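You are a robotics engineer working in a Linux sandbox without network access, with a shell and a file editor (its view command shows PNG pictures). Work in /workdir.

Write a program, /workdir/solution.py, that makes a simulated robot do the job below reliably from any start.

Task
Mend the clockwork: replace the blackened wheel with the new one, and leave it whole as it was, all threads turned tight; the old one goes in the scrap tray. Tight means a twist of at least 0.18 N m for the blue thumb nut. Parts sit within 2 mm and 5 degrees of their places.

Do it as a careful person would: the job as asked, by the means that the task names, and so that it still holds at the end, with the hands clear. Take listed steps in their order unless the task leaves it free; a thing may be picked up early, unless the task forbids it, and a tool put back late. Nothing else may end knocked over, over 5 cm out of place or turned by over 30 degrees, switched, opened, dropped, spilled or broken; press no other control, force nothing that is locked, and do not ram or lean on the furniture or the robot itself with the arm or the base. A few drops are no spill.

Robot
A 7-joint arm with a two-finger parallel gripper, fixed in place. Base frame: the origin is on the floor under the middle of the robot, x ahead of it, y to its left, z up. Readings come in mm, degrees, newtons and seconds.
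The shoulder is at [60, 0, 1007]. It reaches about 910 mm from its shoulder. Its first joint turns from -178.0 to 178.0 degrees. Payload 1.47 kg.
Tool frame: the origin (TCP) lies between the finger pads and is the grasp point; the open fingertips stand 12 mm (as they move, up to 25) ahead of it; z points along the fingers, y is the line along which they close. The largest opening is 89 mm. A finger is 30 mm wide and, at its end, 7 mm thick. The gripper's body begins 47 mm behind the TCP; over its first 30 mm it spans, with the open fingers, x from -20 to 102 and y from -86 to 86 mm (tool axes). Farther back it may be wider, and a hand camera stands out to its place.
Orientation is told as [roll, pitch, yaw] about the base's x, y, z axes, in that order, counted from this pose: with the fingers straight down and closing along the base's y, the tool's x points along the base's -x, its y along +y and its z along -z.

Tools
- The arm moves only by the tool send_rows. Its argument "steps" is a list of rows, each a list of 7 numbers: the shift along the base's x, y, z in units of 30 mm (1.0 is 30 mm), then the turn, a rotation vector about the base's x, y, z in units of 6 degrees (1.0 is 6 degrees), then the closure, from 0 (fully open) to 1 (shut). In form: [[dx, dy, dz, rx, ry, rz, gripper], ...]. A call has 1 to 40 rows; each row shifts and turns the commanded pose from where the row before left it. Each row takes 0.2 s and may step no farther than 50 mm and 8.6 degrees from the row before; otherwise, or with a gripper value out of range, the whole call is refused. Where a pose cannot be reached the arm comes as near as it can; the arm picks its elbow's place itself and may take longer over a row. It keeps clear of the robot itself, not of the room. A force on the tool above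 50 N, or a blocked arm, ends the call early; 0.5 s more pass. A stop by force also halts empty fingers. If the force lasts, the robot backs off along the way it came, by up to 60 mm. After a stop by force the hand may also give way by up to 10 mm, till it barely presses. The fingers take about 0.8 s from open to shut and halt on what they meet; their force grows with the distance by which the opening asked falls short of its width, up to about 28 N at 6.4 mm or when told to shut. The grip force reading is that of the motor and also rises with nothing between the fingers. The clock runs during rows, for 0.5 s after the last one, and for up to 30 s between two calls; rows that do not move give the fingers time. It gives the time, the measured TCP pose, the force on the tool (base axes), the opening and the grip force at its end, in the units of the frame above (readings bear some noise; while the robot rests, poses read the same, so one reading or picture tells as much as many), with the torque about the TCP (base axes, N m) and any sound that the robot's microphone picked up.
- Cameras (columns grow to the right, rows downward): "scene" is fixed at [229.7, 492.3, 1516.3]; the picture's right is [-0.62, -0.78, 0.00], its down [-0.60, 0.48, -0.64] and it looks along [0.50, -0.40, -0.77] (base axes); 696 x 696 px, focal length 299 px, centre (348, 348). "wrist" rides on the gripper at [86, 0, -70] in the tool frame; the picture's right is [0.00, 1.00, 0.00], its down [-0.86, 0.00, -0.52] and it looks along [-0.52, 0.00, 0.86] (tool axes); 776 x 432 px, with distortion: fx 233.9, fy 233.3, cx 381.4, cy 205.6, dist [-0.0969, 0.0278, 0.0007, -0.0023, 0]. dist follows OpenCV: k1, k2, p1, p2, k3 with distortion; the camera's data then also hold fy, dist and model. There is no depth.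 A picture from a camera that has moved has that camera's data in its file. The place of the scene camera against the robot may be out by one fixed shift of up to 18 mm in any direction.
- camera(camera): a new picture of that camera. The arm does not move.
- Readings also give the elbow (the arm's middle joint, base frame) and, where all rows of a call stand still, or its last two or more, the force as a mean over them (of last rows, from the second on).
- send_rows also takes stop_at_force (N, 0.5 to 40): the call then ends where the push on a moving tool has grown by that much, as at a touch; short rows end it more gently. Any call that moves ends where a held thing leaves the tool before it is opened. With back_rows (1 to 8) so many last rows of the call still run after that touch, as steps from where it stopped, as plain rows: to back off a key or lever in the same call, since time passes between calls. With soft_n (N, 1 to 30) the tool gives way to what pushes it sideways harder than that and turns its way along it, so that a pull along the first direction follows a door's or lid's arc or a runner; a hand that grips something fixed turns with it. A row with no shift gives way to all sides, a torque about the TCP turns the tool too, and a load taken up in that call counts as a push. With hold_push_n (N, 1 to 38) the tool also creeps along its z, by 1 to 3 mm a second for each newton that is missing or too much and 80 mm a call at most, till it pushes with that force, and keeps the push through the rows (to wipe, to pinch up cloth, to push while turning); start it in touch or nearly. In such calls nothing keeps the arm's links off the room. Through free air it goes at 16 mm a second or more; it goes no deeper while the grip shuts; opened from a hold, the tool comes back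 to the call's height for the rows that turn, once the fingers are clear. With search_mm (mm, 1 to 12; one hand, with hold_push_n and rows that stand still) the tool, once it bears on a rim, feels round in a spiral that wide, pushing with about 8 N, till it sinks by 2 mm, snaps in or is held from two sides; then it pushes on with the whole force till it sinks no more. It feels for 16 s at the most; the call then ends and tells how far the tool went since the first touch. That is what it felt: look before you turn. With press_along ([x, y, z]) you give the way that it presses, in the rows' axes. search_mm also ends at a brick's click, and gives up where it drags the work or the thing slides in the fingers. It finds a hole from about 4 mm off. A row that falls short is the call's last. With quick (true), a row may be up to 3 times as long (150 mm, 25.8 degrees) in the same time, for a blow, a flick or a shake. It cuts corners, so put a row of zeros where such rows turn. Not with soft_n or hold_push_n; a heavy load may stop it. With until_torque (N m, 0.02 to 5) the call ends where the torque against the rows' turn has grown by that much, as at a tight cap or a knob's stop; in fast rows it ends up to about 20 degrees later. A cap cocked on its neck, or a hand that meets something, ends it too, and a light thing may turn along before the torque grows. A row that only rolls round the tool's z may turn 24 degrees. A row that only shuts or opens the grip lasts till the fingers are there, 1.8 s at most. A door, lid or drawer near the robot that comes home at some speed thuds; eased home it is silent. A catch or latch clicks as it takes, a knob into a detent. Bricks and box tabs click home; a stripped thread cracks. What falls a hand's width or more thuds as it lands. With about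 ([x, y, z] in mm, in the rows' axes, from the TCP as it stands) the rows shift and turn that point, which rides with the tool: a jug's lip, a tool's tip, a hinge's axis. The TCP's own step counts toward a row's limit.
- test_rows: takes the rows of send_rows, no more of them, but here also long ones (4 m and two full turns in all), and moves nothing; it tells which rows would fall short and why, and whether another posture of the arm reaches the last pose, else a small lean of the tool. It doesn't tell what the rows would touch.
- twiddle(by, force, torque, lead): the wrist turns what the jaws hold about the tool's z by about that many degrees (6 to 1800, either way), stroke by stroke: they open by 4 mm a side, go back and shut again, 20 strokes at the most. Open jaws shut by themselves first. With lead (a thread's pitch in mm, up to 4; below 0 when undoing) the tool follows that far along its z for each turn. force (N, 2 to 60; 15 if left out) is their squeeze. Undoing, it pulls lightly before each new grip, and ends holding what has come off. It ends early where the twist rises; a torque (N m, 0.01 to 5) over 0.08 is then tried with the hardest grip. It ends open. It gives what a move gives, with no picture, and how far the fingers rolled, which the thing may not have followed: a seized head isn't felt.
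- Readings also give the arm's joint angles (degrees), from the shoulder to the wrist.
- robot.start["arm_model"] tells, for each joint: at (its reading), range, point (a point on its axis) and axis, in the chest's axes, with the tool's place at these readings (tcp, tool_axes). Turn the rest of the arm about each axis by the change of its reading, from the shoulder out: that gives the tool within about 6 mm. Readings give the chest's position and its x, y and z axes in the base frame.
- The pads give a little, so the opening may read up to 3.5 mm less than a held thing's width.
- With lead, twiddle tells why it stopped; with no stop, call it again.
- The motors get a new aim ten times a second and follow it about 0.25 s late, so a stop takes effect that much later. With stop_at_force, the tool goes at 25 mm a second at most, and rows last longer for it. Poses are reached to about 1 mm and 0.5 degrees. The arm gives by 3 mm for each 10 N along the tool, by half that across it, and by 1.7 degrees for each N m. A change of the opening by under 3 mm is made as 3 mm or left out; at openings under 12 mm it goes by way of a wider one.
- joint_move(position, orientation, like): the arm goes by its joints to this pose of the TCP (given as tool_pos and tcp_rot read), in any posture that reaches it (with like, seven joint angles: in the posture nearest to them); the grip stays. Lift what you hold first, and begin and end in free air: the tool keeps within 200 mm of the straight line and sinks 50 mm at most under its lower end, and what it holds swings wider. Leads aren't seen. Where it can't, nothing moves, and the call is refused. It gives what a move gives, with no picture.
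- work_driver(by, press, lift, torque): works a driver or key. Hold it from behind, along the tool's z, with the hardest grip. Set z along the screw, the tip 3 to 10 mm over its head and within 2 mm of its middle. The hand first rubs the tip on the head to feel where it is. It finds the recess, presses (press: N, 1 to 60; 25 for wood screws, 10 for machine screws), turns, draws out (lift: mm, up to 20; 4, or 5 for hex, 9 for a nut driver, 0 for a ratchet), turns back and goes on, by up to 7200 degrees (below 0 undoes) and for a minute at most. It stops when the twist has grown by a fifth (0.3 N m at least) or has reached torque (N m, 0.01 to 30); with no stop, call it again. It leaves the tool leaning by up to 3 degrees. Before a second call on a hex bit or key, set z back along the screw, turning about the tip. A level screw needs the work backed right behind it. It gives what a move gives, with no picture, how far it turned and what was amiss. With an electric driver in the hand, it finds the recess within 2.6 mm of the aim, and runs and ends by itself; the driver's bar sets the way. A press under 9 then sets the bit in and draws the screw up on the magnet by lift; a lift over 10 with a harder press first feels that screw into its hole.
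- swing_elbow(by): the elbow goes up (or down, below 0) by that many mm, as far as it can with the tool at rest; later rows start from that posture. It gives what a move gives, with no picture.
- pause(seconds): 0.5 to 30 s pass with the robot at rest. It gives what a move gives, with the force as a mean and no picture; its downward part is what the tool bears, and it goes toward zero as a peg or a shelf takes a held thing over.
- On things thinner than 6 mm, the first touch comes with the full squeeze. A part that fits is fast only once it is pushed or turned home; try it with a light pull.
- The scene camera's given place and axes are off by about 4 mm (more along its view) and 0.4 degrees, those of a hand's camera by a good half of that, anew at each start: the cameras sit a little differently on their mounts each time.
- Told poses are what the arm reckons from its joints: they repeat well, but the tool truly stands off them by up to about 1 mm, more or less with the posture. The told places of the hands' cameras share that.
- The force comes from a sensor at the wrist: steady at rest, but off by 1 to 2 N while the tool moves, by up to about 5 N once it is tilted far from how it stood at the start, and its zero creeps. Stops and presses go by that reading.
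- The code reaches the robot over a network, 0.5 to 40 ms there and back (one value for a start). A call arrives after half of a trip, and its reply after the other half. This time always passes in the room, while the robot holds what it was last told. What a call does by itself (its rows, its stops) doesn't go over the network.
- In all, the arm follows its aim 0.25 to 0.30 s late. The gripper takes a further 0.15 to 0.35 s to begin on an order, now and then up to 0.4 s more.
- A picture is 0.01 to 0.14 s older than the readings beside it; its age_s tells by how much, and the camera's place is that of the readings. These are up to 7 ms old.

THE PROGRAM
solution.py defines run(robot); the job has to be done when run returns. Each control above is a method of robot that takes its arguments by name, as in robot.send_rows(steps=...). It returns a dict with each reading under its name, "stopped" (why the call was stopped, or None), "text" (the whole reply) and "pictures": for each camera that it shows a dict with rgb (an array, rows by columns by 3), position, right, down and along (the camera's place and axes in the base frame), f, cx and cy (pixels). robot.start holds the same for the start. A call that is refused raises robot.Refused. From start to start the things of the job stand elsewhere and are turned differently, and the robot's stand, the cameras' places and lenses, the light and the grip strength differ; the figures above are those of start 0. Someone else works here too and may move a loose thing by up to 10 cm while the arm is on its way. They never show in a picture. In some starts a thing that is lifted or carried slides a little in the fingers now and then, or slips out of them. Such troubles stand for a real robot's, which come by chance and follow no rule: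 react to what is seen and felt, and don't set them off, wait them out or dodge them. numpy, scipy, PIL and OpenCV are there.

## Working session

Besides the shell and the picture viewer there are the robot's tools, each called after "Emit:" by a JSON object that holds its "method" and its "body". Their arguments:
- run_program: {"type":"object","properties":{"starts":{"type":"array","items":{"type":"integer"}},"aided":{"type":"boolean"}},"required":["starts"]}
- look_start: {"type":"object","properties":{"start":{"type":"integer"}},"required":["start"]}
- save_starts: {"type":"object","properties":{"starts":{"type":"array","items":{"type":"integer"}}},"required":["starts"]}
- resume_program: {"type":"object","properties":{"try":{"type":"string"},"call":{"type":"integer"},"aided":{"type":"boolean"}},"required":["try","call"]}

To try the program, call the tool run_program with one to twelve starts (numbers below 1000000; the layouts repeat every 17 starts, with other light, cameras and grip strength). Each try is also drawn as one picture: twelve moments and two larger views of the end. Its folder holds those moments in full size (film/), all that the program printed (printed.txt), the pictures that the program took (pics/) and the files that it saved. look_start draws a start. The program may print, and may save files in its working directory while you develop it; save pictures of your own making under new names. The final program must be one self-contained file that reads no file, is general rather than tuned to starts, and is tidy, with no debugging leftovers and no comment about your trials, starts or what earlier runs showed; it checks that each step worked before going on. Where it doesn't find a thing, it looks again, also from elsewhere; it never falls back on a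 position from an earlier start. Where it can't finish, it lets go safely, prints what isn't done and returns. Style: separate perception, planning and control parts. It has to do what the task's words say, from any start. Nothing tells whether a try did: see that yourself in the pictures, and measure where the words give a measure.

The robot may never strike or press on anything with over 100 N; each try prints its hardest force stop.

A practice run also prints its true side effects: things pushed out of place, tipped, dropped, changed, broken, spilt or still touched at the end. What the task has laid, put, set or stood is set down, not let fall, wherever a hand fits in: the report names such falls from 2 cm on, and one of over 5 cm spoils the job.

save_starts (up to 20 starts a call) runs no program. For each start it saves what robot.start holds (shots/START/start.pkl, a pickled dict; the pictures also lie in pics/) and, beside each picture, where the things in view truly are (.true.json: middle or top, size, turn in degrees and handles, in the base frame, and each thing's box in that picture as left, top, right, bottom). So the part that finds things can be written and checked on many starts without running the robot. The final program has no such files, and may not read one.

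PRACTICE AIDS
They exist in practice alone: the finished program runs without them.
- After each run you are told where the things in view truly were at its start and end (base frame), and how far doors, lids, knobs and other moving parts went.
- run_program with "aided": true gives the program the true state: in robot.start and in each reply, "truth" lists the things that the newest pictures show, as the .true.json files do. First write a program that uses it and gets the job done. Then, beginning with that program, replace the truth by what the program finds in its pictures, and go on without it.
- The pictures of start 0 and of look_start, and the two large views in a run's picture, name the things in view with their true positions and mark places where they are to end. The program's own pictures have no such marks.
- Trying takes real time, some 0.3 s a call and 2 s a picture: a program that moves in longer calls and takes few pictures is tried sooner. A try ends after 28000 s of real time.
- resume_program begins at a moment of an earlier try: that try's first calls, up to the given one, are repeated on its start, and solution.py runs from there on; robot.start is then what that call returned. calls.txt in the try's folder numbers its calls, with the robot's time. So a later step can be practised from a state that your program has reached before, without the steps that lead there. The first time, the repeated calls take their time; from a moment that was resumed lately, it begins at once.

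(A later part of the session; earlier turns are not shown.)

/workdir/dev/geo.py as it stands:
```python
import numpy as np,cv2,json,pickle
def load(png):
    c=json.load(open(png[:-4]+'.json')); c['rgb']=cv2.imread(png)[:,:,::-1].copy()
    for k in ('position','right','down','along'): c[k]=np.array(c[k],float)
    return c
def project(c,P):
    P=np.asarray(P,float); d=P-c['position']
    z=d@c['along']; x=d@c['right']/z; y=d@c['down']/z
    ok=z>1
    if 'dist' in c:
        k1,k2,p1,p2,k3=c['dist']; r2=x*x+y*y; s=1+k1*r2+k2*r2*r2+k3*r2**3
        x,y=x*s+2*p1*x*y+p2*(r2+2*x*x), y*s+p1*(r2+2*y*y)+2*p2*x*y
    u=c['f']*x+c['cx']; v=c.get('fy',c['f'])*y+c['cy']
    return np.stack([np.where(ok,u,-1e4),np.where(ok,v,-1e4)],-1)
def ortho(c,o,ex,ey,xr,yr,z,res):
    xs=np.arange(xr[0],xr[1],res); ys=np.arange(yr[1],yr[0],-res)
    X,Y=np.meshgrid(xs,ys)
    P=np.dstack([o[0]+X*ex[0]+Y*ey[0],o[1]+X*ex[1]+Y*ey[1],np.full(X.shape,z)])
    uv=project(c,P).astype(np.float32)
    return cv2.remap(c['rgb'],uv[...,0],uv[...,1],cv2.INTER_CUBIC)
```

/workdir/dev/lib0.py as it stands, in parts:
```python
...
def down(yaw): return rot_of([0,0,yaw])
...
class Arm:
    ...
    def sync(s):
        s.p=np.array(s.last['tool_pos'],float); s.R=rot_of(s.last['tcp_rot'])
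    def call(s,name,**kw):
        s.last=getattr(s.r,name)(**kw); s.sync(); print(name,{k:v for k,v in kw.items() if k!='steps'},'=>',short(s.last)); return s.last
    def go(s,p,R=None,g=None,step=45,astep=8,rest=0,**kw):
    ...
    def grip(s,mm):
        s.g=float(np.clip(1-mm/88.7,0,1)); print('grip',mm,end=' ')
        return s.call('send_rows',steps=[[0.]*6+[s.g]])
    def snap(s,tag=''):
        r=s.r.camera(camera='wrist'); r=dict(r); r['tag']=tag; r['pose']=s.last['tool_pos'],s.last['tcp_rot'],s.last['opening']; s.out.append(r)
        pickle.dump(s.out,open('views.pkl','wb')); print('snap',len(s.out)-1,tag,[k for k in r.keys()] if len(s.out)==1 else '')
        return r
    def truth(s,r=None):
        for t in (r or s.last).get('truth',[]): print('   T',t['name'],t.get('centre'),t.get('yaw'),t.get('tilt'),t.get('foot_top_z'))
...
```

View /workdir/dev/a.png

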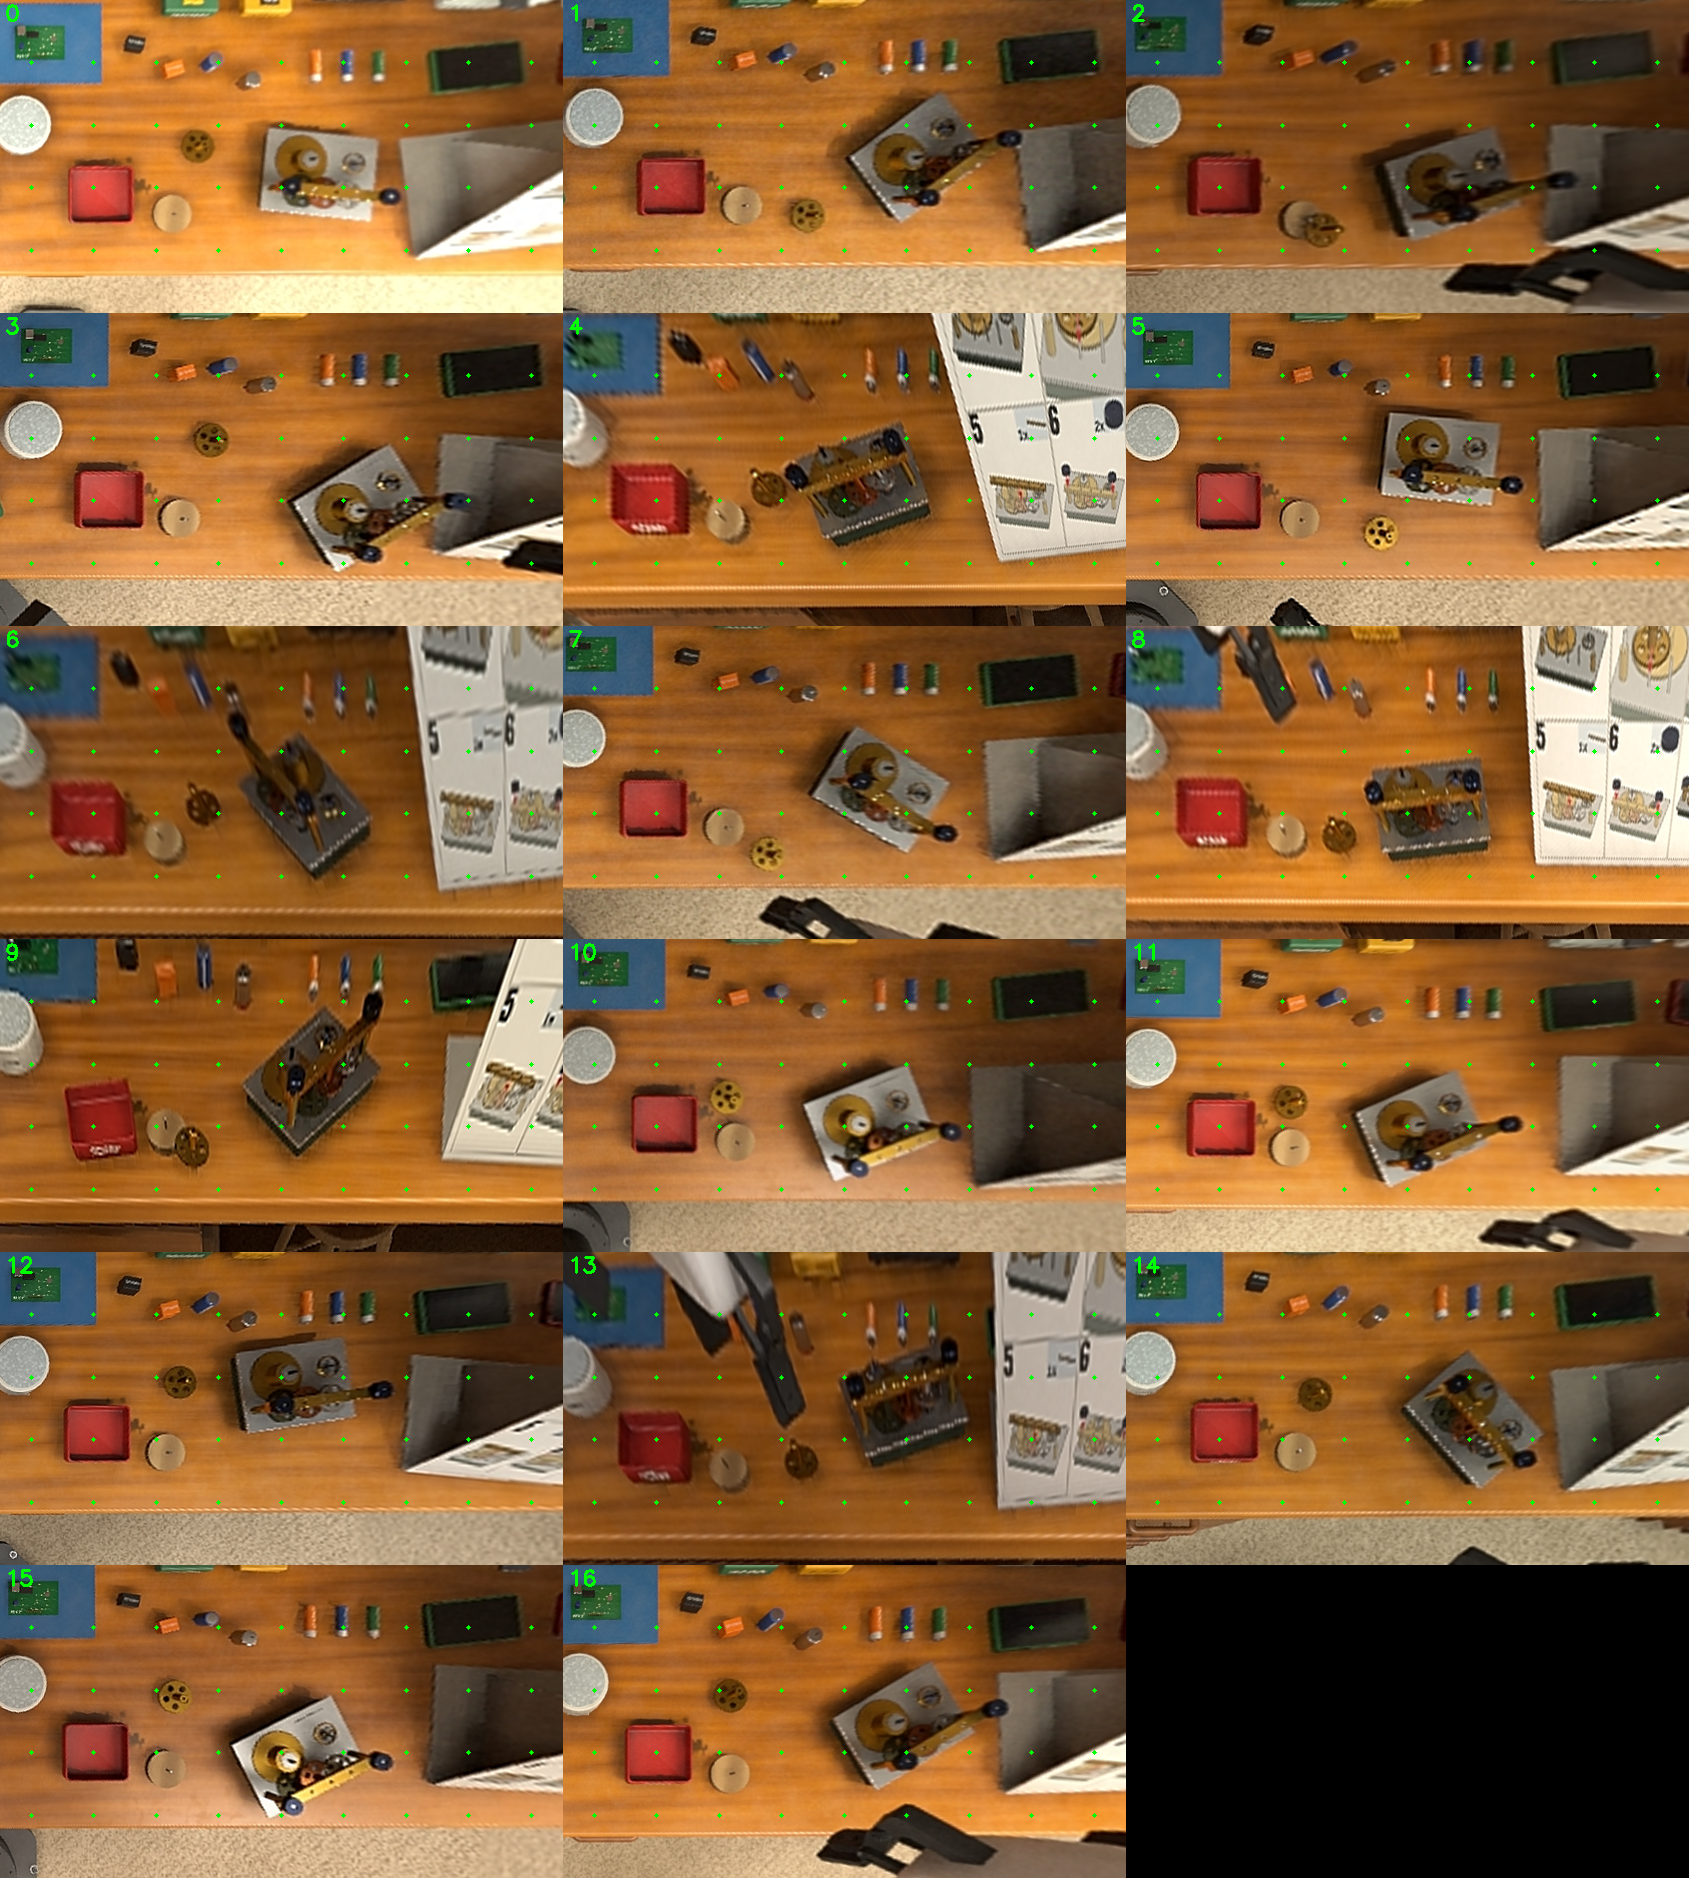

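```bash
cd /workdir
cat dev/lib0.py > solution.py; cat >> solution.py <<'EOF'
def run(robot):
    a=Arm(robot)
    T=robot.start['truth']
    b=[t for t in T if t['name']=='brass bridge'][0]; c=np.array(b['centre']); yaw=b['yaw']
    ax=np.array([np.cos(np.radians(yaw)),np.sin(np.radians(yaw)),0])
    g=c-ax*36
    a.call('joint_move',position=[550,180,1000],orientation=[0,0,yaw])
    a.grip(34)
    a.go([g[0],g[1],920],down(yaw),rest=1); a.snap('above')
    a.go([g[0],g[1],862],down(yaw),step=10,rest=1,stop_at_force=5); a.snap('at')
    a.grip(0)
    for k in range(6):
        a.go(a.p+[-4,0,0],step=2,rest=1)
    a.go(a.p+[-30,10,0],step=5,rest=2)
    a.truth(a.snap('dragged'))
    for k in range(4):
        a.go(a.p+[0,0,3],step=2,rest=2)
    a.truth(a.snap('lifted'))
    a.go(a.p+[0,0,-12],step=2,rest=2)
    a.grip(34)
    a.go(a.p+[0,0,50]); a.truth(a.snap('end'))
EOF
```

```text
(no output)
```

Emit:
{"method": "run_program", "body": {"starts": [2], "aided": true}}

```text
start 2: the program ran to its end; ended at 29 s after 24 calls; force stops 0; side effects: none; picture: runs/006_start2/film.png
truly, at the start (base frame, mm): clockwork plate middle [757.0, 102.0, 817.0], turned -26.0 degrees; new wheel middle [573.0, 186.0, 805.0], turned 180.0 degrees; copper third wheel middle [743.0, 75.0, 821.0], turned -26.0 degrees; silver escape wheel middle [772.0, 61.0, 821.0], turned -26.0 degrees; brass bridge middle [743.0, 75.0, 841.0], turned -26.0 degrees; blue thumb nut middle [679.0, 107.0, 851.0], turned -26.0 degrees; blue thumb nut middle [808.0, 43.0, 851.0], turned -26.0 degrees; blackened wheel middle [715.0, 89.0, 821.0], turned -26.0 degrees; clock scrap top [516.0, 340.0, 784.0], turned -45.0 degrees; wheel stand middle [570.0, 213.0, 791.0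], turned -143.0 degrees; scrap tray middle [516.0, 340.0, 791.0], turned -45.0 degrees; sponge middle [350.0, 492.0, 796.0], turned -25.0 degrees; flux remover pad middle [505.0, 506.0, 795.0], turned -45.0 degrees; relay middle [739.0, 400.0, 790.0], turned -30.0 degrees
truly, at the end (base frame, mm): clockwork plate middle [702.0, 107.0, 817.0], turned -27.0 degrees; new wheel middle [573.0, 186.0, 805.0], turned 180.0 degrees; copper third wheel middle [689.0, 80.0, 821.0], turned -27.0 degrees; silver escape wheel middle [717.0, 65.0, 821.0], turned -27.0 degrees; brass bridge middle [688.0, 80.0, 841.0], turned -27.0 degrees; blue thumb nut middle [624.0, 112.0, 851.0], turned -27.0 degrees; blue thumb nut middle [753.0, 47.0, 851.0], turned -27.0 degrees; blackened wheel middle [660.0, 94.0, 821.0], turned -27.0 degrees; clock scrap top [516.0, 340.0, 784.0], turned -45.0 degrees; wheel stand middle [570.0, 213.0, 791.0], turned -143.0 degrees; small motor middle [810.0, 301.0, 798.0], turned -45.0 degrees; scrap tray middle [516.0, 340.0, 791.0], turned -45.0 degrees; double-a battery middle [905.0, 240.0, 787.0], turned -45.0 degrees; capacitor middle [788.0, 364.0, 795.0], turned -45.0 degrees; double-a battery middle [940.0, 205.0, 787.0], turned -45.0 degrees; relay middle [739.0, 400.0, 790.0], turned -30.0 degrees
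b nut [753.0, 47.0, 851.0] -27.0 0 [845.0, 858.0]
   T blackened wheel [660.0, 94.0, 821.0] -27.0 0 [806.0, 836.0]
   T clock scrap None -45.0 None None
   T wheel stand [570.0, 213.0, 791.0] -143.0 0 [780.0, 802.0]
   T small motor [810.0, 301.0, 798.0] -45.0 0 [780.0, 817.0]
   T scrap tray [516.0, 340.0, 791.0] -45.0 0 [780.0, 802.0]
   T double-a battery [905.0, 240.0, 787.0] -45.0 90 [780.0, 793.0]
   T capacitor [788.0, 364.0, 795.0] -45.0 0 [780.0, 810.0]
   T double-a battery [940.0, 205.0, 787.0] -45.0 90 [780.0, 793.0]
   T relay [739.0, 400.0, 790.0] -30.0 0 [780.0, 800.0]
go [655.   97.6 851.3] [ -0.6   0.  -26.5] send_rows {} => time: 26.9 | tool_pos: [655.0, 97.5, 863.3] | tcp_rot: [-0.5, 0.0, -26.5] | force: [-5.1, -2.9, 3.5] | mean force: [-5.2, -2.79, 3.28] | ft_torque: [-0.16, 0.22, -0.24] | opening: 16.0 | finger_force: 28.1 | joint angles: [31.7, 34.8, -28.3, 90.5, 17.8, 59.7, -154.9]
grip 34 send_rows {} => time: 28.4 | tool_pos: [655.0, 97.5, 863.3] | tcp_rot: [-0.5, 0.0, -26.6] | force: [0.1, 0.2, 0.0] | mean force: [0.14, 0.28, 0.05] | ft_torque: [-0.04, 0.03, 0.0] | opening: 33.6 | finger_force: 0.0 | joint angles: [31.7, 34.7, -28.2, 90.5, 17.7, 59.6, -154.8]
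go [655.   97.5 913.3] [ -0.5   0.  -26.6] send_rows {} => time: 29.3 | tool_pos: [656.1, 101.1, 912.4] | tcp_rot: [0.0, -0.1, -26.1] | force: [0.0, -0.3, -0.1] | ft_torque: [0.04, 0.0, 0.0] | opening: 33.6 | finger_force: 0.0 | joint angles: [31.4, 31.4, -28.2, 86.9, 15.6, 65.5, -153.7]
snap 4 end 
   T clockwork plate [702.0, 107.0, 817.0] -27.0 0 [780.0, 855.0]
   T new wheel [573.0, 186.0, 805.0] 180.0 0 [790.0, 820.0]
   T copper third wheel [689.0, 80.0, 821.0] -27.0 0 [806.0, 836.0]
   T silver escape wheel [717.0, 65.0, 821.0] -27.0 0 [806.0, 836.0]
   T brass bridge [688.0, 80.0, 841.0] -27.0 0 [837.0, 845.0]
   T blue thumb nut [624.0, 112.0, 851.0] -27.0 0 [845.0, 858.0]
   T blue thumb nut [753.0, 47.0, 851.0] -27.0 0 [845.0, 858.0]
   T blackened wheel [660.0, 94.0, 821.0] -27.0 0 [806.0, 836.0]
   T clock scrap None -45.0 None None
   T wheel stand [570.0, 213.0, 791.0] -143.0 0 [780.0, 802.0]
   T small motor [810.0, 301.0, 798.0] -45.0 0 [780.0, 817.0]
   T scrap tray [516.0, 340.0, 791.0] -45.0 0 [780.0, 802.0]
   T double-a battery [905.0, 240.0, 787.0] -45.0 90 [780.0, 793.0]
   T capacitor [788.0, 364.0, 795.0] -45.0 0 [780.0, 810.0]
   T double-a battery [940.0, 205.0, 787.0] -45.0 90 [780.0, 793.0]
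   T relay [739.0, 400.0, 790.0] -30.0 0 [780.0, 800.0]
```

```bash
cd /workdir && cat > dev/p.sh <<'EOF'
#!/bin/bash
# compact view of a printed.txt
grep -v '^   T' $1/printed.txt | sed -E 's/\| joint angles[^|]*//; s/send_rows \{\} => //; s/\| force: \[[^]]*\] \| mean force/| mf/; s/tool_pos: //; s/tcp_rot: //; s/ft_torque/tq/; s/finger_force/ff/; s/time: /t/' | cut -c1-${2:-260}
EOF
chmod +x dev/p.sh; dev/p.sh runs/006_start2
```

```text
joint_move {'position': [550, 180, 1000], 'orientation': [0, 0, -26.0]} => t2.0 | [549.4, 180.7, 1000.8] | [0.1, 0.2, -25.8] | force: [0.1, -0.3, -0.2] | tq: [0.04, 0.01, -0.01] | opening: 88.8 | ff: 0.0 
grip 34 t4.3 | [550.2, 179.9, 999.9] | [0.1, 0.2, -25.8] | mf: [0.08, -0.13, -0.12] | tq: [0.03, 0.02, 0.0] | opening: 33.6 | ff: 0.1 
go [710.6  90.8 920. ] [  0.   0. -26.] t6.2 | [710.6, 90.6, 919.5] | [-0.1, -0.2, -26.3] | force: [0.0, -0.1, -0.1] | tq: [0.01, 0.0, -0.01] | opening: 33.6 | ff: 0.0 
snap 0 above ['stopped', 'text', 'taken', 'truth', 'pictures', 'tag', 'pose']
go [710.6  90.8 862. ] [  0.   0. -26.] send_rows {'stop_at_force': 5} => t9.2 | [710.5, 91.3, 862.4] | [-0.1, -0.2, -25.8] | force: [0.3, 0.1, -0.2] | tq: [-0.02, 0.04, 0.0] | opening: 33.6 | ff: 0.0 
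snap 1 at 
grip 0 t10.5 | [710.6, 91.7, 862.5] | [-0.1, -0.2, -25.8] | mf: [0.64, 0.44, -0.16] | tq: [-0.04, 0.0, -0.08] | opening: 16.0 | ff: 27.9 
go [706.6  91.7 862.5] [ -0.1  -0.2 -25.8] t11.6 | [710.4, 91.7, 862.5] | [0.2, -0.5, -25.9] | force: [13.3, 1.9, -0.2] | tq: [0.09, -0.08, -0.11] | opening: 16.0 | ff: 27.7 
go [706.4  91.7 862.5] [  0.2  -0.5 -25.9] t12.7 | [707.0, 91.4, 862.5] | [0.3, -0.9, -25.9] | force: [12.7, 1.0, -0.1] | tq: [0.17, -0.04, -0.09] | opening: 16.0 | ff: 27.4 
go [703.   91.4 862.5] [  0.3  -0.9 -25.9] t13.8 | [702.5, 90.5, 862.5] | [0.2, -0.8, -25.9] | force: [12.9, 1.3, -0.2] | tq: [0.13, -0.18, -0.04] | opening: 16.0 | ff: 28.1 
go [698.5  90.5 862.5] [  0.2  -0.8 -25.9] t14.9 | [699.1, 90.2, 862.6] | [0.2, -0.8, -25.9] | force: [12.6, 0.5, 0.1] | tq: [-0.05, -0.39, -0.07] | opening: 16.0 | ff: 28.0 
go [695.1  90.2 862.6] [  0.2  -0.8 -25.9] t16.1 | [695.6, 89.8, 862.5] | [0.3, -0.9, -26.0] | force: [13.6, 0.1, 0.2] | tq: [0.09, -0.11, -0.01] | opening: 16.0 | ff: 27.8 
go [691.6  89.8 862.5] [  0.3  -0.9 -26. ] t17.2 | [690.2, 89.7, 862.9] | [0.2, -0.8, -26.1] | force: [11.6, -0.3, 0.0] | tq: [-0.12, -0.24, -0.07] | opening: 16.0 | ff: 27.8 
go [660.2  99.7 862.9] [  0.2  -0.8 -26.1] t19.5 | [661.5, 95.5, 863.0] | [0.0, -1.1, -26.6] | mf: [11.08, -3.64, -0.12] | tq: [-0.23, -0.37, -0.28] | opening: 16.0 | ff: 28.1 
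snap 2 dragged 
go [661.5  95.5 866. ] [  0.   -1.1 -26.6] t20.8 | [659.7, 96.1, 862.9] | [-0.1, -0.8, -26.6] | mf: [10.9, -3.24, -3.51] | tq: [-0.04, -0.18, -0.37] | opening: 16.0 | ff: 27.7 
go [659.7  96.1 865.9] [ -0.1  -0.8 -26.6] t22.1 | [658.1, 96.4, 863.1] | [-0.3, -0.5, -26.6] | mf: [8.74, -3.33, -6.15] | tq: [-0.19, -0.14, -0.24] | opening: 16.0 | ff: 27.6 
go [658.1  96.4 866.1] [ -0.3  -0.5 -26.6] t23.4 | [656.6, 96.9, 863.4] | [-0.5, -0.3, -26.6] | mf: [7.51, -2.73, -9.63] | tq: [-0.06, -0.11, -0.28] | opening: 16.0 | ff: 27.8 
go [656.6  96.9 866.4] [ -0.5  -0.3 -26.6] t24.7 | [655.0, 97.6, 863.3] | [-0.6, 0.0, -26.5] | mf: [4.88, -1.86, -12.38] | tq: [-0.06, -0.14, -0.29] | opening: 16.0 | ff: 28.5 
snap 3 lifted 
go [655.   97.6 851.3] [ -0.6   0.  -26.5] t26.9 | [655.0, 97.5, 863.3] | [-0.5, 0.0, -26.5] | mf: [-5.2, -2.79, 3.28] | tq: [-0.16, 0.22, -0.24] | opening: 16.0 | ff: 28.1 
grip 34 t28.4 | [655.0, 97.5, 863.3] | [-0.5, 0.0, -26.6] | mf: [0.14, 0.28, 0.05] | tq: [-0.04, 0.03, 0.0] | opening: 33.6 | ff: 0.0 
go [655.   97.5 913.3] [ -0.5   0.  -26.6] t29.3 | [656.1, 101.1, 912.4] | [0.0, -0.1, -26.1] | force: [0.0, -0.3, -0.1] | tq: [0.04, 0.0, 0.0] | opening: 33.6 | ff: 0.0 
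snap 4 end 
```

```bash
cd /workdir && grep -m1 -o "stopped in row.*" runs/004_start0/printed.txt
cat dev/lib0.py > solution.py; cat >> solution.py <<'EOF'
def run(robot):
    a=Arm(robot)
    a.call('joint_move',position=[520,200,1020],orientation=[0,0,-51])
    a.grip(36)
    a.go([567,231,930],down(-51),rest=1)
    a.go([567,231,900],down(-51),rest=1)
    def st(d):
        r=robot.send_rows(steps=[[d[0]/30,d[1]/30,d[2]/30,0,0,0,a.g]]); a.last=r; a.sync(); return np.array(r['tool_pos'])
    p0=a.p.copy(); cmd=np.zeros(3)
    for d in [(0.3,0,0)]*5+[(-0.3,0,0)]*7+[(0,0.3,0)]*5+[(0,-0.3,0)]*7+[(0,0,-1)]*4+[(0,0,-4)]*2+[(0,0,2)]*3+[(0,0,0)]*2:
        cmd+=d; q=st(d); print(cmd.round(1),(q-p0-cmd).round(1),a.last['tcp_rot'])
    a.go([567,231,880],down(-51),rest=1)
    a.go([567,231,872],down(-51),rest=1)
    a.go(a.p,down(-111))
    for k in range(22):
        r=robot.send_rows(steps=[[0]*6+[1.0]]); t0=r['time']; f0=r['force'],r['opening']
        r=robot.send_rows(steps=[[0,0,(1/3/6)/30,0,0,20/6,1.0]]*6); f1=r['force'],r['ft_torque'],r['tool_pos'],r['stopped']
        r=robot.send_rows(steps=[[0,0,1.5/30,0,0,0,1.0]]+[[0]*6+[1.0]]*2); f2=r['mean force'],r['tool_pos']
        print(k,t0,f0,f1,f2)
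        if r['mean force'][2]>-1.5 and k>0:
            a.last=r; a.sync(); a.g=1.0; break
        r=robot.send_rows(steps=[[0,0,-1.5/30,0,0,0,1.0]])
        r=robot.send_rows(steps=[[0]*6+[a.g]])
        r=robot.send_rows(steps=[[0,0,0,0,0,-20/6,a.g]]*6)
    a.truth(a.snap('off'))
EOF
```

```text
stopped in row 23: the force on the tool changed by as much as was asked; the commanded pose now lies on the row's line, as far along as the tool got
```

Emit:
{"method": "run_program", "body": {"starts": [0], "aided": true}}

```text
start 0: the program ran to its end; ended at 196 s after 154 calls; force stops 0; side effects: clock nut1 is still touched; picture: runs/007_start0/film.png
truly, at the start (base frame, mm): clockwork plate middle [636.0, 194.0, 817.0], turned -51.0 degrees; new wheel middle [541.0, 354.0, 795.0], turned 154.0 degrees; copper third wheel middle [612.0, 175.0, 821.0], turned -51.0 degrees; silver escape wheel middle [633.0, 150.0, 821.0], turned -51.0 degrees; brass bridge middle [612.0, 175.0, 841.0], turned -51.0 degrees; blue thumb nut middle [567.0, 231.0, 851.0], turned -51.0 degrees; blue thumb nut middle [658.0, 119.0, 851.0], turned -51.0 degrees; blackened wheel middle [592.0, 200.0, 821.0], turned -51.0 degrees; clock scrap top [375.0, 410.0, 784.0], turned -45.0 degrees
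truly, at the end (base frame, mm): clockwork plate middle [636.0, 194.0, 817.0], turned -51.0 degrees; new wheel middle [541.0, 354.0, 795.0], turned 154.0 degrees; copper third wheel middle [612.0, 175.0, 821.0], turned -51.0 degrees; silver escape wheel middle [633.0, 150.0, 821.0], turned -51.0 degrees; brass bridge middle [612.0, 175.0, 841.0], turned -51.0 degrees; blue thumb nut middle [567.0, 231.0, 859.0], turned 69.0 degrees; blue thumb nut middle [658.0, 119.0, 851.0], turned -51.0 degrees; blackened wheel middle [592.0, 200.0, 821.0], turned -51.0 degrees; clock scrap top [375.0, 410.0, 784.0], turned -45.0 degrees; wheel stand middle [435.0, 308.0, 791.0], turned -135.0 degrees; small motor middle [668.0, 371.0, 798.0], turned -45.0 degrees; double-a battery middle [763.0, 311.0, 787.0], turned -45.0 degrees; capacitor middle [647.0, 435.0, 795.0], turned -45.0 degrees; double-a battery middle [799.0, 276.0, 787.0], turned -45.0 degrees; relay middle [597.0, 470.0, 790.0], turned -30.0 degrees; scrap tray middle [375.0, 410.0, 791.0], turned -45.0 degrees
 0.0, -0.03], [566.5, 231.3, 878.5], None) ([0.66, 0.09, -1.92], [566.5, 231.2, 878.5])
10 127.5 ([-0.2, 0.1, 0.3], 24.9) ([-0.1, -0.5, 0.4], [0.0, -0.01, 0.0], [566.8, 231.4, 878.7], None) ([1.44, 0.36, -3.91], [566.8, 231.4, 878.7])
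11 135.6 ([-0.7, 0.1, 0.4], 25.6) ([-0.4, 0.3, 0.0], [-0.08, -0.03, -0.02], [566.6, 231.4, 879.5], None) ([0.53, 0.69, -2.18], [566.6, 231.4, 879.5])
12 143.4 ([0.8, -0.2, 0.1], 25.6) ([0.5, -0.4, 0.1], [-0.01, 0.02, -0.01], [566.5, 231.2, 880.1], None) ([1.45, 0.21, -3.29], [566.5, 231.2, 880.1])
13 151.5 ([-0.1, -0.6, 0.2], 24.9) ([-0.2, -0.1, 0.3], [0.02, -0.01, -0.01], [566.8, 231.3, 880.6], None) ([1.15, 0.58, -3.72], [566.8, 231.3, 880.6])
14 159.6 ([0.9, -0.2, 0.0], 25.6) ([-0.3, -0.1, 0.3], [0.01, -0.03, -0.02], [566.8, 231.3, 881.1], None) ([1.08, 0.59, -3.9], [566.8, 231.3, 881.1])
15 167.6 ([0.5, -0.4, 0.1], 25.6) ([0.6, 0.6, -2.4], [0.01, -0.07, 0.02], [566.9, 231.3, 881.2], None) ([1.02, 0.72, -4.93], [566.9, 231.3, 881.3])
16 177.1 ([-0.2, -0.3, 0.5], 24.9) ([-0.3, 0.2, 0.6], [0.02, -0.03, 0.01], [566.9, 231.3, 882.1], None) ([1.12, 0.57, -3.43], [566.9, 231.3, 882.2])
17 185.2 ([0.1, 0.0, 0.2], 26.0) ([-0.3, -0.2, 0.1], [0.02, -0.04, 0.0], [566.6, 231.3, 882.8], None) ([1.08, 0.57, -3.52], [566.6, 231.3, 882.8])
18 193.2 ([-0.1, -0.3, 0.3], 25.6) ([0.1, 0.1, 0.1], [-0.01, 0.02, 0.0], [566.5, 231.2, 883.6], None) ([0.11, -0.15, 0.13], [566.6, 231.4, 885.1])
snap 0 off ['stopped', 'text', 'taken', 'truth', 'pictures', 'tag', 'pose']
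   T clockwork plate [636.0, 194.0, 817.0] -51.0 0 [780.0, 855.0]
   T new wheel [541.0, 354.0, 795.0] 154.0 0 [780.0, 810.0]
   T copper third wheel [612.0, 175.0, 821.0] -51.0 0 [806.0, 836.0]
   T silver escape wheel [633.0, 150.0, 821.0] -51.0 0 [806.0, 836.0]
   T brass bridge [612.0, 175.0, 841.0] -51.0 0 [837.0, 845.0]
   T blue thumb nut [567.0, 231.0, 859.0] 69.0 0 [853.0, 866.0]
   T blue thumb nut [658.0, 119.0, 851.0] -51.0 0 [845.0, 858.0]
   T blackened wheel [592.0, 200.0, 821.0] -51.0 0 [806.0, 836.0]
   T clock scrap None -45.0 None None
   T wheel stand [435.0, 308.0, 791.0] -135.0 0 [780.0, 802.0]
   T small motor [668.0, 371.0, 798.0] -45.0 0 [780.0, 817.0]
   T double-a battery [763.0, 311.0, 787.0] -45.0 90 [780.0, 793.0]
   T capacitor [647.0, 435.0, 795.0] -45.0 0 [780.0, 810.0]
   T double-a battery [799.0, 276.0, 787.0] -45.0 90 [780.0, 793.0]
   T relay [597.0, 470.0, 790.0] -30.0 0 [780.0, 800.0]
   T scrap tray [375.0, 410.0, 791.0] -45.0 0 [780.0, 802.0]
```

```bash
cd /workdir; dev/p.sh runs/007_start0 200 | sed -n '5,44p'
```

```text
[0.3 0.  0. ] [-0.1  0.1  0.5] [0.1, 0.1, -50.9]
[0.6 0.  0. ] [ 0.3 -0.4  0.7] [0.1, 0.2, -50.9]
[0.9 0.  0. ] [-0.1 -0.2  0.8] [0.1, 0.2, -50.9]
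[1.2 0.  0. ] [-0.4 -0.2  0.7] [0.1, 0.2, -50.9]
[1.5 0.  0. ] [ 0.8 -0.1  0.9] [0.1, 0.2, -50.9]
[1.2 0.  0. ] [ 1.  -0.1  0.8] [0.1, 0.2, -50.9]
[0.9 0.  0. ] [-0.   0.1  0.8] [0.1, 0.2, -50.9]
[0.6 0.  0. ] [0.3 0.  0.8] [0.1, 0.2, -50.9]
[0.3 0.  0. ] [0.6 0.  0.8] [0.1, 0.2, -50.9]
[-0.  0.  0.] [0.9 0.1 0.8] [0.1, 0.2, -50.9]
[-0.3  0.   0. ] [0.3 0.5 0.7] [0.1, 0.2, -50.9]
[-0.6  0.   0. ] [0.5 0.7 0.9] [0.1, 0.2, -50.9]
[-0.6  0.3  0. ] [0.5 0.4 0.8] [0.1, 0.2, -50.9]
[-0.6  0.6  0. ] [0.5 0.1 0.8] [0.1, 0.2, -50.9]
[-0.6  0.9  0. ] [ 0.5 -0.2  0.8] [0.1, 0.2, -50.9]
[-0.6  1.2  0. ] [ 0.5 -0.5  0.8] [0.1, 0.2, -50.9]
[-0.6  1.5  0. ] [0.2 0.4 0.9] [0.1, 0.1, -50.9]
[-0.6  1.2  0. ] [0.2 0.6 0.8] [0.1, 0.2, -50.9]
[-0.6  0.9  0. ] [ 0.6 -0.5  0.9] [0.1, 0.2, -50.9]
[-0.6  0.6  0. ] [ 0.6 -0.1  0.9] [0.1, 0.2, -50.9]
[-0.6  0.3  0. ] [0.6 0.2 0.9] [0.1, 0.2, -50.9]
[-0.6 -0.   0. ] [0.6 0.5 0.9] [0.1, 0.2, -50.9]
[-0.6 -0.3  0. ] [-0.1 -0.1  0.9] [0.1, 0.2, -50.9]
[-0.6 -0.6  0. ] [-0.2  0.2  0.9] [0.1, 0.2, -50.9]
[-0.6 -0.6 -1. ] [ 0.8 -0.6  0.8] [0.1, 0.2, -50.9]
[-0.6 -0.6 -2. ] [ 0.8 -0.3  0.7] [0.1, 0.1, -50.9]
[-0.6 -0.6 -3. ] [ 0.7 -0.3  0.7] [0.1, 0.2, -50.9]
[-0.6 -0.6 -4. ] [ 0.5 -0.3  0.6] [0.1, 0.2, -50.9]
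[-0.6 -0.6 -8. ] [ 0.5 -0.4  1.2] [0.1, 0.2, -50.9]
[ -0.6  -0.6 -12. ] [-0.  -0.5  0.5] [0.0, 0.2, -50.9]
[ -0.6  -0.6 -10. ] [ 0.3 -0.3  1.2] [0.1, 0.1, -50.9]
[-0.6 -0.6 -8. ] [ 0.3 -0.4  1.3] [0.1, 0.1, -50.9]
[-0.6 -0.6 -6. ] [ 0.4 -0.2  1.6] [0.1, 0.1, -50.9]
[-0.6 -0.6 -6. ] [ 0.3 -0.3  1.4] [0.1, 0.2, -50.9]
[-0.6 -0.6 -6. ] [ 0.3 -0.3  1.4] [0.1, 0.1, -50.9]
go [567. 231. 880.] [  0.   0. -51.] t38.1 | [567.0, 231.0, 879.2] | [0.0, -0.3, -50.9] | force: [-0.3, -0.2, 0.1] | tq: [0.02, -0.03, 0.0] | opening: 35.5 | ff: 0.1 
go [567. 231. 872.] [  0.   0. -51.] t39.1 | [567.1, 231.3, 872.1] | [0.0, 0.2, -50.9] | force: [0.1, 0.2, 0.1] | tq: [-0.02, 0.02, 0.0] | opening: 35.5 | ff: 0.1 
go [567.1 231.3 872.1] [   0.    0. -111.] t41.2 | [567.1, 231.1, 872.6] | [-0.1, -0.1, -111.1] | force: [-0.2, -0.1, 0.2] | tq: [0.01, -0.03, -0.01] | opening: 35.5 | ff: 0.1 
0 42.6 ([-0.9, 0.3, 0.2], 25.6) ([0.2, 0.4, 0.5], [-0.05, -0.03, 0.02], [566.9, 231.3, 873.0], None) ([0.7, 0.63, -2.09], [566.9, 231.3, 873.0])
1 50.7 ([-0.2, 0.2, 0.1], 24.9) ([0.2, -0.4, 0.5], [0.0, 0.0, 0.02], [567.0, 231.4, 873.3], None) ([1.42, 0.41, -3.96], [567.0, 231.4, 873.3])
```

```bash
cd /workdir
tail -3 runs/007_start0/calls.txt
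cat >> dev/lib0.py <<'EOF'
def fine(a,p,R=None,tol=0.35,n=4):
    p=np.array(p,float); R=a.R if R is None else R
    for i in range(n):
        d=p-a.p; rv=Rot.from_matrix(R@a.R.T).as_rotvec(degrees=True)
        if np.linalg.norm(d[:2])<tol and abs(d[2])<1 and np.linalg.norm(rv)<0.3: break
        a.last=a.r.send_rows(steps=[[float(x) for x in (*(d*0.8/30),*(rv*0.8/6),a.g)]]); a.sync()
    print('fine',i,(a.p-p).round(1))
def unscrew(a,p,yaw):
    robot=a.r
    a.grip(36); a.go([p[0],p[1],900],down(yaw),rest=1); a.snap('over nut')
    a.go([p[0],p[1],872],down(yaw),rest=1); fine(a,[p[0],p[1],872],down(yaw))
    a.go(a.p,down(yaw-60))
    for k in range(24):
        r=robot.send_rows(steps=[[0]*6+[1.0]])
        r=robot.send_rows(steps=[[0,0,(1/3/6)/30,0,0,20/6,1.0]]*6)
        if k>=16:
            r=robot.send_rows(steps=[[0,0,1.5/30,0,0,0,1.0]]+[[0]*6+[1.0]]*2)
            print(k,r['mean force'],r['tool_pos'])
            if r['mean force'][2]>-1.0:
                a.last=r; a.sync(); a.g=1.0; break
            r=robot.send_rows(steps=[[0,0,-1.5/30,0,0,0,1.0]])
        r=robot.send_rows(steps=[[0]*6+[a.g]])
        r=robot.send_rows(steps=[[0,0,0,0,0,-20/6,a.g]]*6)
def put(a,xy,yaw,z,opening,tag):
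    a.go([xy[0],xy[1],max(a.p[2],900)],down(yaw),rest=1); a.snap(tag+' carried')
    a.go([xy[0],xy[1],z+8],down(yaw),rest=1)
    a.go([xy[0],xy[1],z-8],step=1,stop_at_force=2.5)
    a.grip(opening); a.snap(tag+' released')
    a.go([xy[0],xy[1],z+35],rest=1); a.snap(tag+' left')
    a.go([xy[0],xy[1],900],rest=1); a.truth([r for r in [a.snap(tag+' left high')]][0]) if 0 else None
def take(a,xy,yaw,z,opening,tag,lift=30):
    a.grip(opening)
    a.go([xy[0],xy[1],max(900,z+30)],down(yaw),rest=1); a.snap(tag+' over')
    a.go([xy[0],xy[1],z+20],down(yaw),rest=1); fine(a,[xy[0],xy[1],z+20],down(yaw)); a.snap(tag+' near')
    a.go([xy[0],xy[1],z],step=4,stop_at_force=4); fine(a,[xy[0],xy[1],z],down(yaw)); a.snap(tag+' around')
    a.grip(0); a.snap(tag+' gripped')
    a.go(a.p+[0,0,4],step=2,rest=2)
    a.go(a.p+[0,0,8],step=2,rest=2)
    a.go(a.p+[0,0,lift],step=4,rest=2); a.snap(tag+' lifted')
def T(a,name):
    r=a.snap('truth')
    for t in r['truth']:
        if name in t['name']: print('TRUTH',t)
EOF
cat dev/lib0.py > solution.py; cat >> solution.py <<'EOF'
def run(robot):
    a=Arm(robot); Y=-51
    c=np.array([612.3,174.9]); ax=np.array([np.cos(np.radians(Y)),np.sin(np.radians(Y))])
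    a.go(a.p+[0,0,20],step=4,rest=1); a.snap('nut lifted')
    put(a,[502,254],Y,806,40,'nut1')
    unscrew(a,c+72*ax,Y)
    a.go(a.p+[0,0,20],step=4,rest=1); a.snap('nut lifted')
    put(a,[463,216],Y,806,40,'nut2')
    take(a,c,Y,862,30,'bridge')
    put(a,[548,117],Y,805,30,'bridge'); T(a,'bridge')
    a.grip(88.7)
    for y in (Y,Y-45,Y-90):
        a.go([c[0],c[1],900],down(y),rest=1); a.snap('open clock')
    a.go([c[0]-20,c[1]-20,900],down(40+45),rest=1) if 0 else None
    take(a,c+32*ax,Y,851,26,'silver')
    put(a,[502,424],Y,825,26,'silver'); T(a,'silver')
    take(a,c,Y,851,26,'copper')
    put(a,[453,474],Y,825,26,'copper'); T(a,'copper')
    take(a,c-32*ax,Y,851,26,'black')
    put(a,[375,410],Y,829,26,'black'); T(a,'black')
    for y in (Y,Y-45,Y-90):
        a.go([c[0],c[1],880],down(y),rest=1); a.snap('bare')
    a.go([c[0],c[1],900],down(Y),rest=1)
EOF
```

```text
152 195.1 s send_rows
153 196.3 s send_rows
154 196.3 s camera
```

Emit:
{"method": "resume_program", "body": {"try": "007_start0", "call": 153, "aided": true}}

```text
start 0: the program ran to its end; ended at 459 s after 214 calls; force stops 1, the hardest at 97 N; side effects: none; picture: runs/008_start0/film.png
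truly, at the start (base frame, mm): clockwork plate middle [636.0, 194.0, 817.0], turned -51.0 degrees; new wheel middle [541.0, 354.0, 795.0], turned 154.0 degrees; copper third wheel middle [612.0, 175.0, 821.0], turned -51.0 degrees; silver escape wheel middle [633.0, 150.0, 821.0], turned -51.0 degrees; brass bridge middle [612.0, 175.0, 841.0], turned -51.0 degrees; blue thumb nut middle [567.0, 231.0, 851.0], turned -51.0 degrees; blue thumb nut middle [658.0, 119.0, 851.0], turned -51.0 degrees; blackened wheel middle [592.0, 200.0, 821.0], turned -51.0 degrees; clock scrap top [375.0, 410.0, 784.0], turned -45.0 degrees
truly, at the end (base frame, mm): clockwork plate middle [547.0, 245.0, 817.0], turned -115.0 degrees; new wheel middle [546.0, 363.0, 795.0], turned 149.0 degrees; copper third wheel middle [520.0, 258.0, 821.0], turned -115.0 degrees; silver escape wheel middle [507.0, 229.0, 821.0], turned -118.0 degrees; brass bridge middle [521.0, 258.0, 841.0], turned -115.0 degrees; blue thumb nut middle [474.0, 268.0, 786.0], turned 29.0 degrees; blue thumb nut middle [490.0, 193.0, 857.0], turned 135.0 degrees; blackened wheel middle [534.0, 287.0, 821.0], turned -115.0 degrees; clock scrap top [375.0, 410.0, 784.0], turned -45.0 degrees; small motor middle [668.0, 371.0, 798.0], turned -45.0 degrees; double-a battery middle [763.0, 311.0, 787.0], turned -45.0 degrees; double-a battery middle [799.0, 276.0, 787.0], turned -45.0 degrees; wheel stand middle [435.0, 308.0, 791.0], turned -135.0 degrees; double-a battery middle [834.0, 240.0, 787.0], turned -45.0 degrees; capacitor middle [647.0, 435.0, 795.0], turned -45.0 degrees; relay middle [597.0, 470.0, 790.0], turned -30.0 degrees
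truly, parts that move: battery tester test key slides from 0 (shut) to 3 (open) mm: -0 at the start, -0 to -0 on the way, -0 at the end; parts meter test key slides from 0 (shut) to 3 (open) mm: -0 at the start, -0 to -0 on the way, -0 at the end; repair bench left top drawer slides from 0 (shut) to 384 (open) mm: 0 at the start, 0 to 0 on the way, 0 at the end
46.4 | tool_pos: [375.2, 409.9, 820.3] | tcp_rot: [0.0, 0.0, -50.6] | force: [0.1, 0.0, 0.5] | mean force: [0.15, -0.11, 0.45] | ft_torque: [0.01, 0.02, 0.01] | opening: 26.0 | finger_force: 0.1 | joint angles: [24.3, 23.0, 29.8, 116.3, -16.0, 44.5, -65.8] | stops so far: 1, the hardest at 97 N
snap 45 black released 
go [375. 410. 864.] [  0.    0.  -50.6] send_rows {} => time: 447.4 | tool_pos: [375.0, 410.3, 864.4] | tcp_rot: [0.1, 0.0, -50.6] | force: [-0.1, -0.2, 0.9] | ft_torque: [0.03, 0.0, 0.0] | opening: 26.0 | finger_force: 0.0 | joint angles: [22.7, 18.4, 31.8, 114.5, -12.5, 50.3, -68.2] | stops so far: 1, the hardest at 97 N
snap 46 black left 
go [375. 410. 900.] [  0.1  -0.  -50.6] send_rows {} => time: 448.5 | tool_pos: [374.4, 409.5, 899.9] | tcp_rot: [0.1, 0.0, -50.6] | force: [-0.1, -0.2, 0.6] | ft_torque: [0.04, 0.0, 0.0] | opening: 26.0 | finger_force: 0.1 | joint angles: [21.8, 15.0, 32.9, 112.4, -9.8, 55.2, -69.9] | stops so far: 1, the hardest at 97 N
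snap 47 truth 
TRUTH {'name': 'blackened wheel', 'centre': [534.0, 287.0, 821.0], 'size': [51.0, 51.0, 30.0], 'yaw': -115.0, 'tilt': 0, 'foot_top_z': [806.0, 836.0]}
go [612.3 174.9 880. ] [  0.   0. -51.] send_rows {} => time: 451.1 | tool_pos: [611.8, 175.2, 879.7] | tcp_rot: [-0.1, 0.1, -51.4] | force: [0.1, -0.1, 0.6] | ft_torque: [0.03, 0.02, 0.0] | opening: 26.0 | finger_force: 0.0 | joint angles: [0.3, 27.1, 20.5, 97.2, -10.8, 57.8, -104.1] | stops so far: 1, the hardest at 97 N
snap 48 bare 
go [612.3 174.9 880. ] [  0.   0. -96.] send_rows {} => time: 453.2 | tool_pos: [613.2, 175.1, 880.0] | tcp_rot: [0.0, -0.1, -95.9] | force: [0.1, 0.2, 0.4] | ft_torque: [-0.01, 0.02, 0.0] | opening: 26.0 | finger_force: 0.2 | joint angles: [6.4, 26.4, 13.3, 97.1, -7.1, 57.4, -62.0] | stops so far: 1, the hardest at 97 N
snap 49 bare 
go [612.3 174.9 880. ] [   0.    0. -141.] send_rows {} => time: 455.3 | tool_pos: [611.5, 175.4, 879.3] | tcp_rot: [-0.1, -0.1, -140.9] | force: [0.2, -0.1, 0.4] | ft_torque: [0.02, 0.05, 0.01] | opening: 26.0 | finger_force: 0.0 | joint angles: [12.3, 25.7, 6.3, 97.5, -3.1, 57.1, -19.5] | stops so far: 1, the hardest at 97 N
snap 50 bare 
go [612.3 174.9 900. ] [  0.   0. -51.] send_rows {} => time: 458.6 | tool_pos: [612.7, 175.9, 900.4] | tcp_rot: [0.1, 0.1, -51.0] | force: [0.0, 0.1, 0.4] | ft_torque: [-0.01, 0.01, -0.01] | opening: 26.0 | finger_force: 0.1 | joint angles: [0.0, 25.9, 21.0, 95.5, -10.2, 60.5, -104.8] | stops so far: 1, the hardest at 97 N
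```

```bash
cd /workdir; ls -d runs/*
```

```text
runs/002_start0
runs/003_start9
runs/004_start0
runs/005_start0
runs/006_start2
runs/007_start0
runs/008_start0
```

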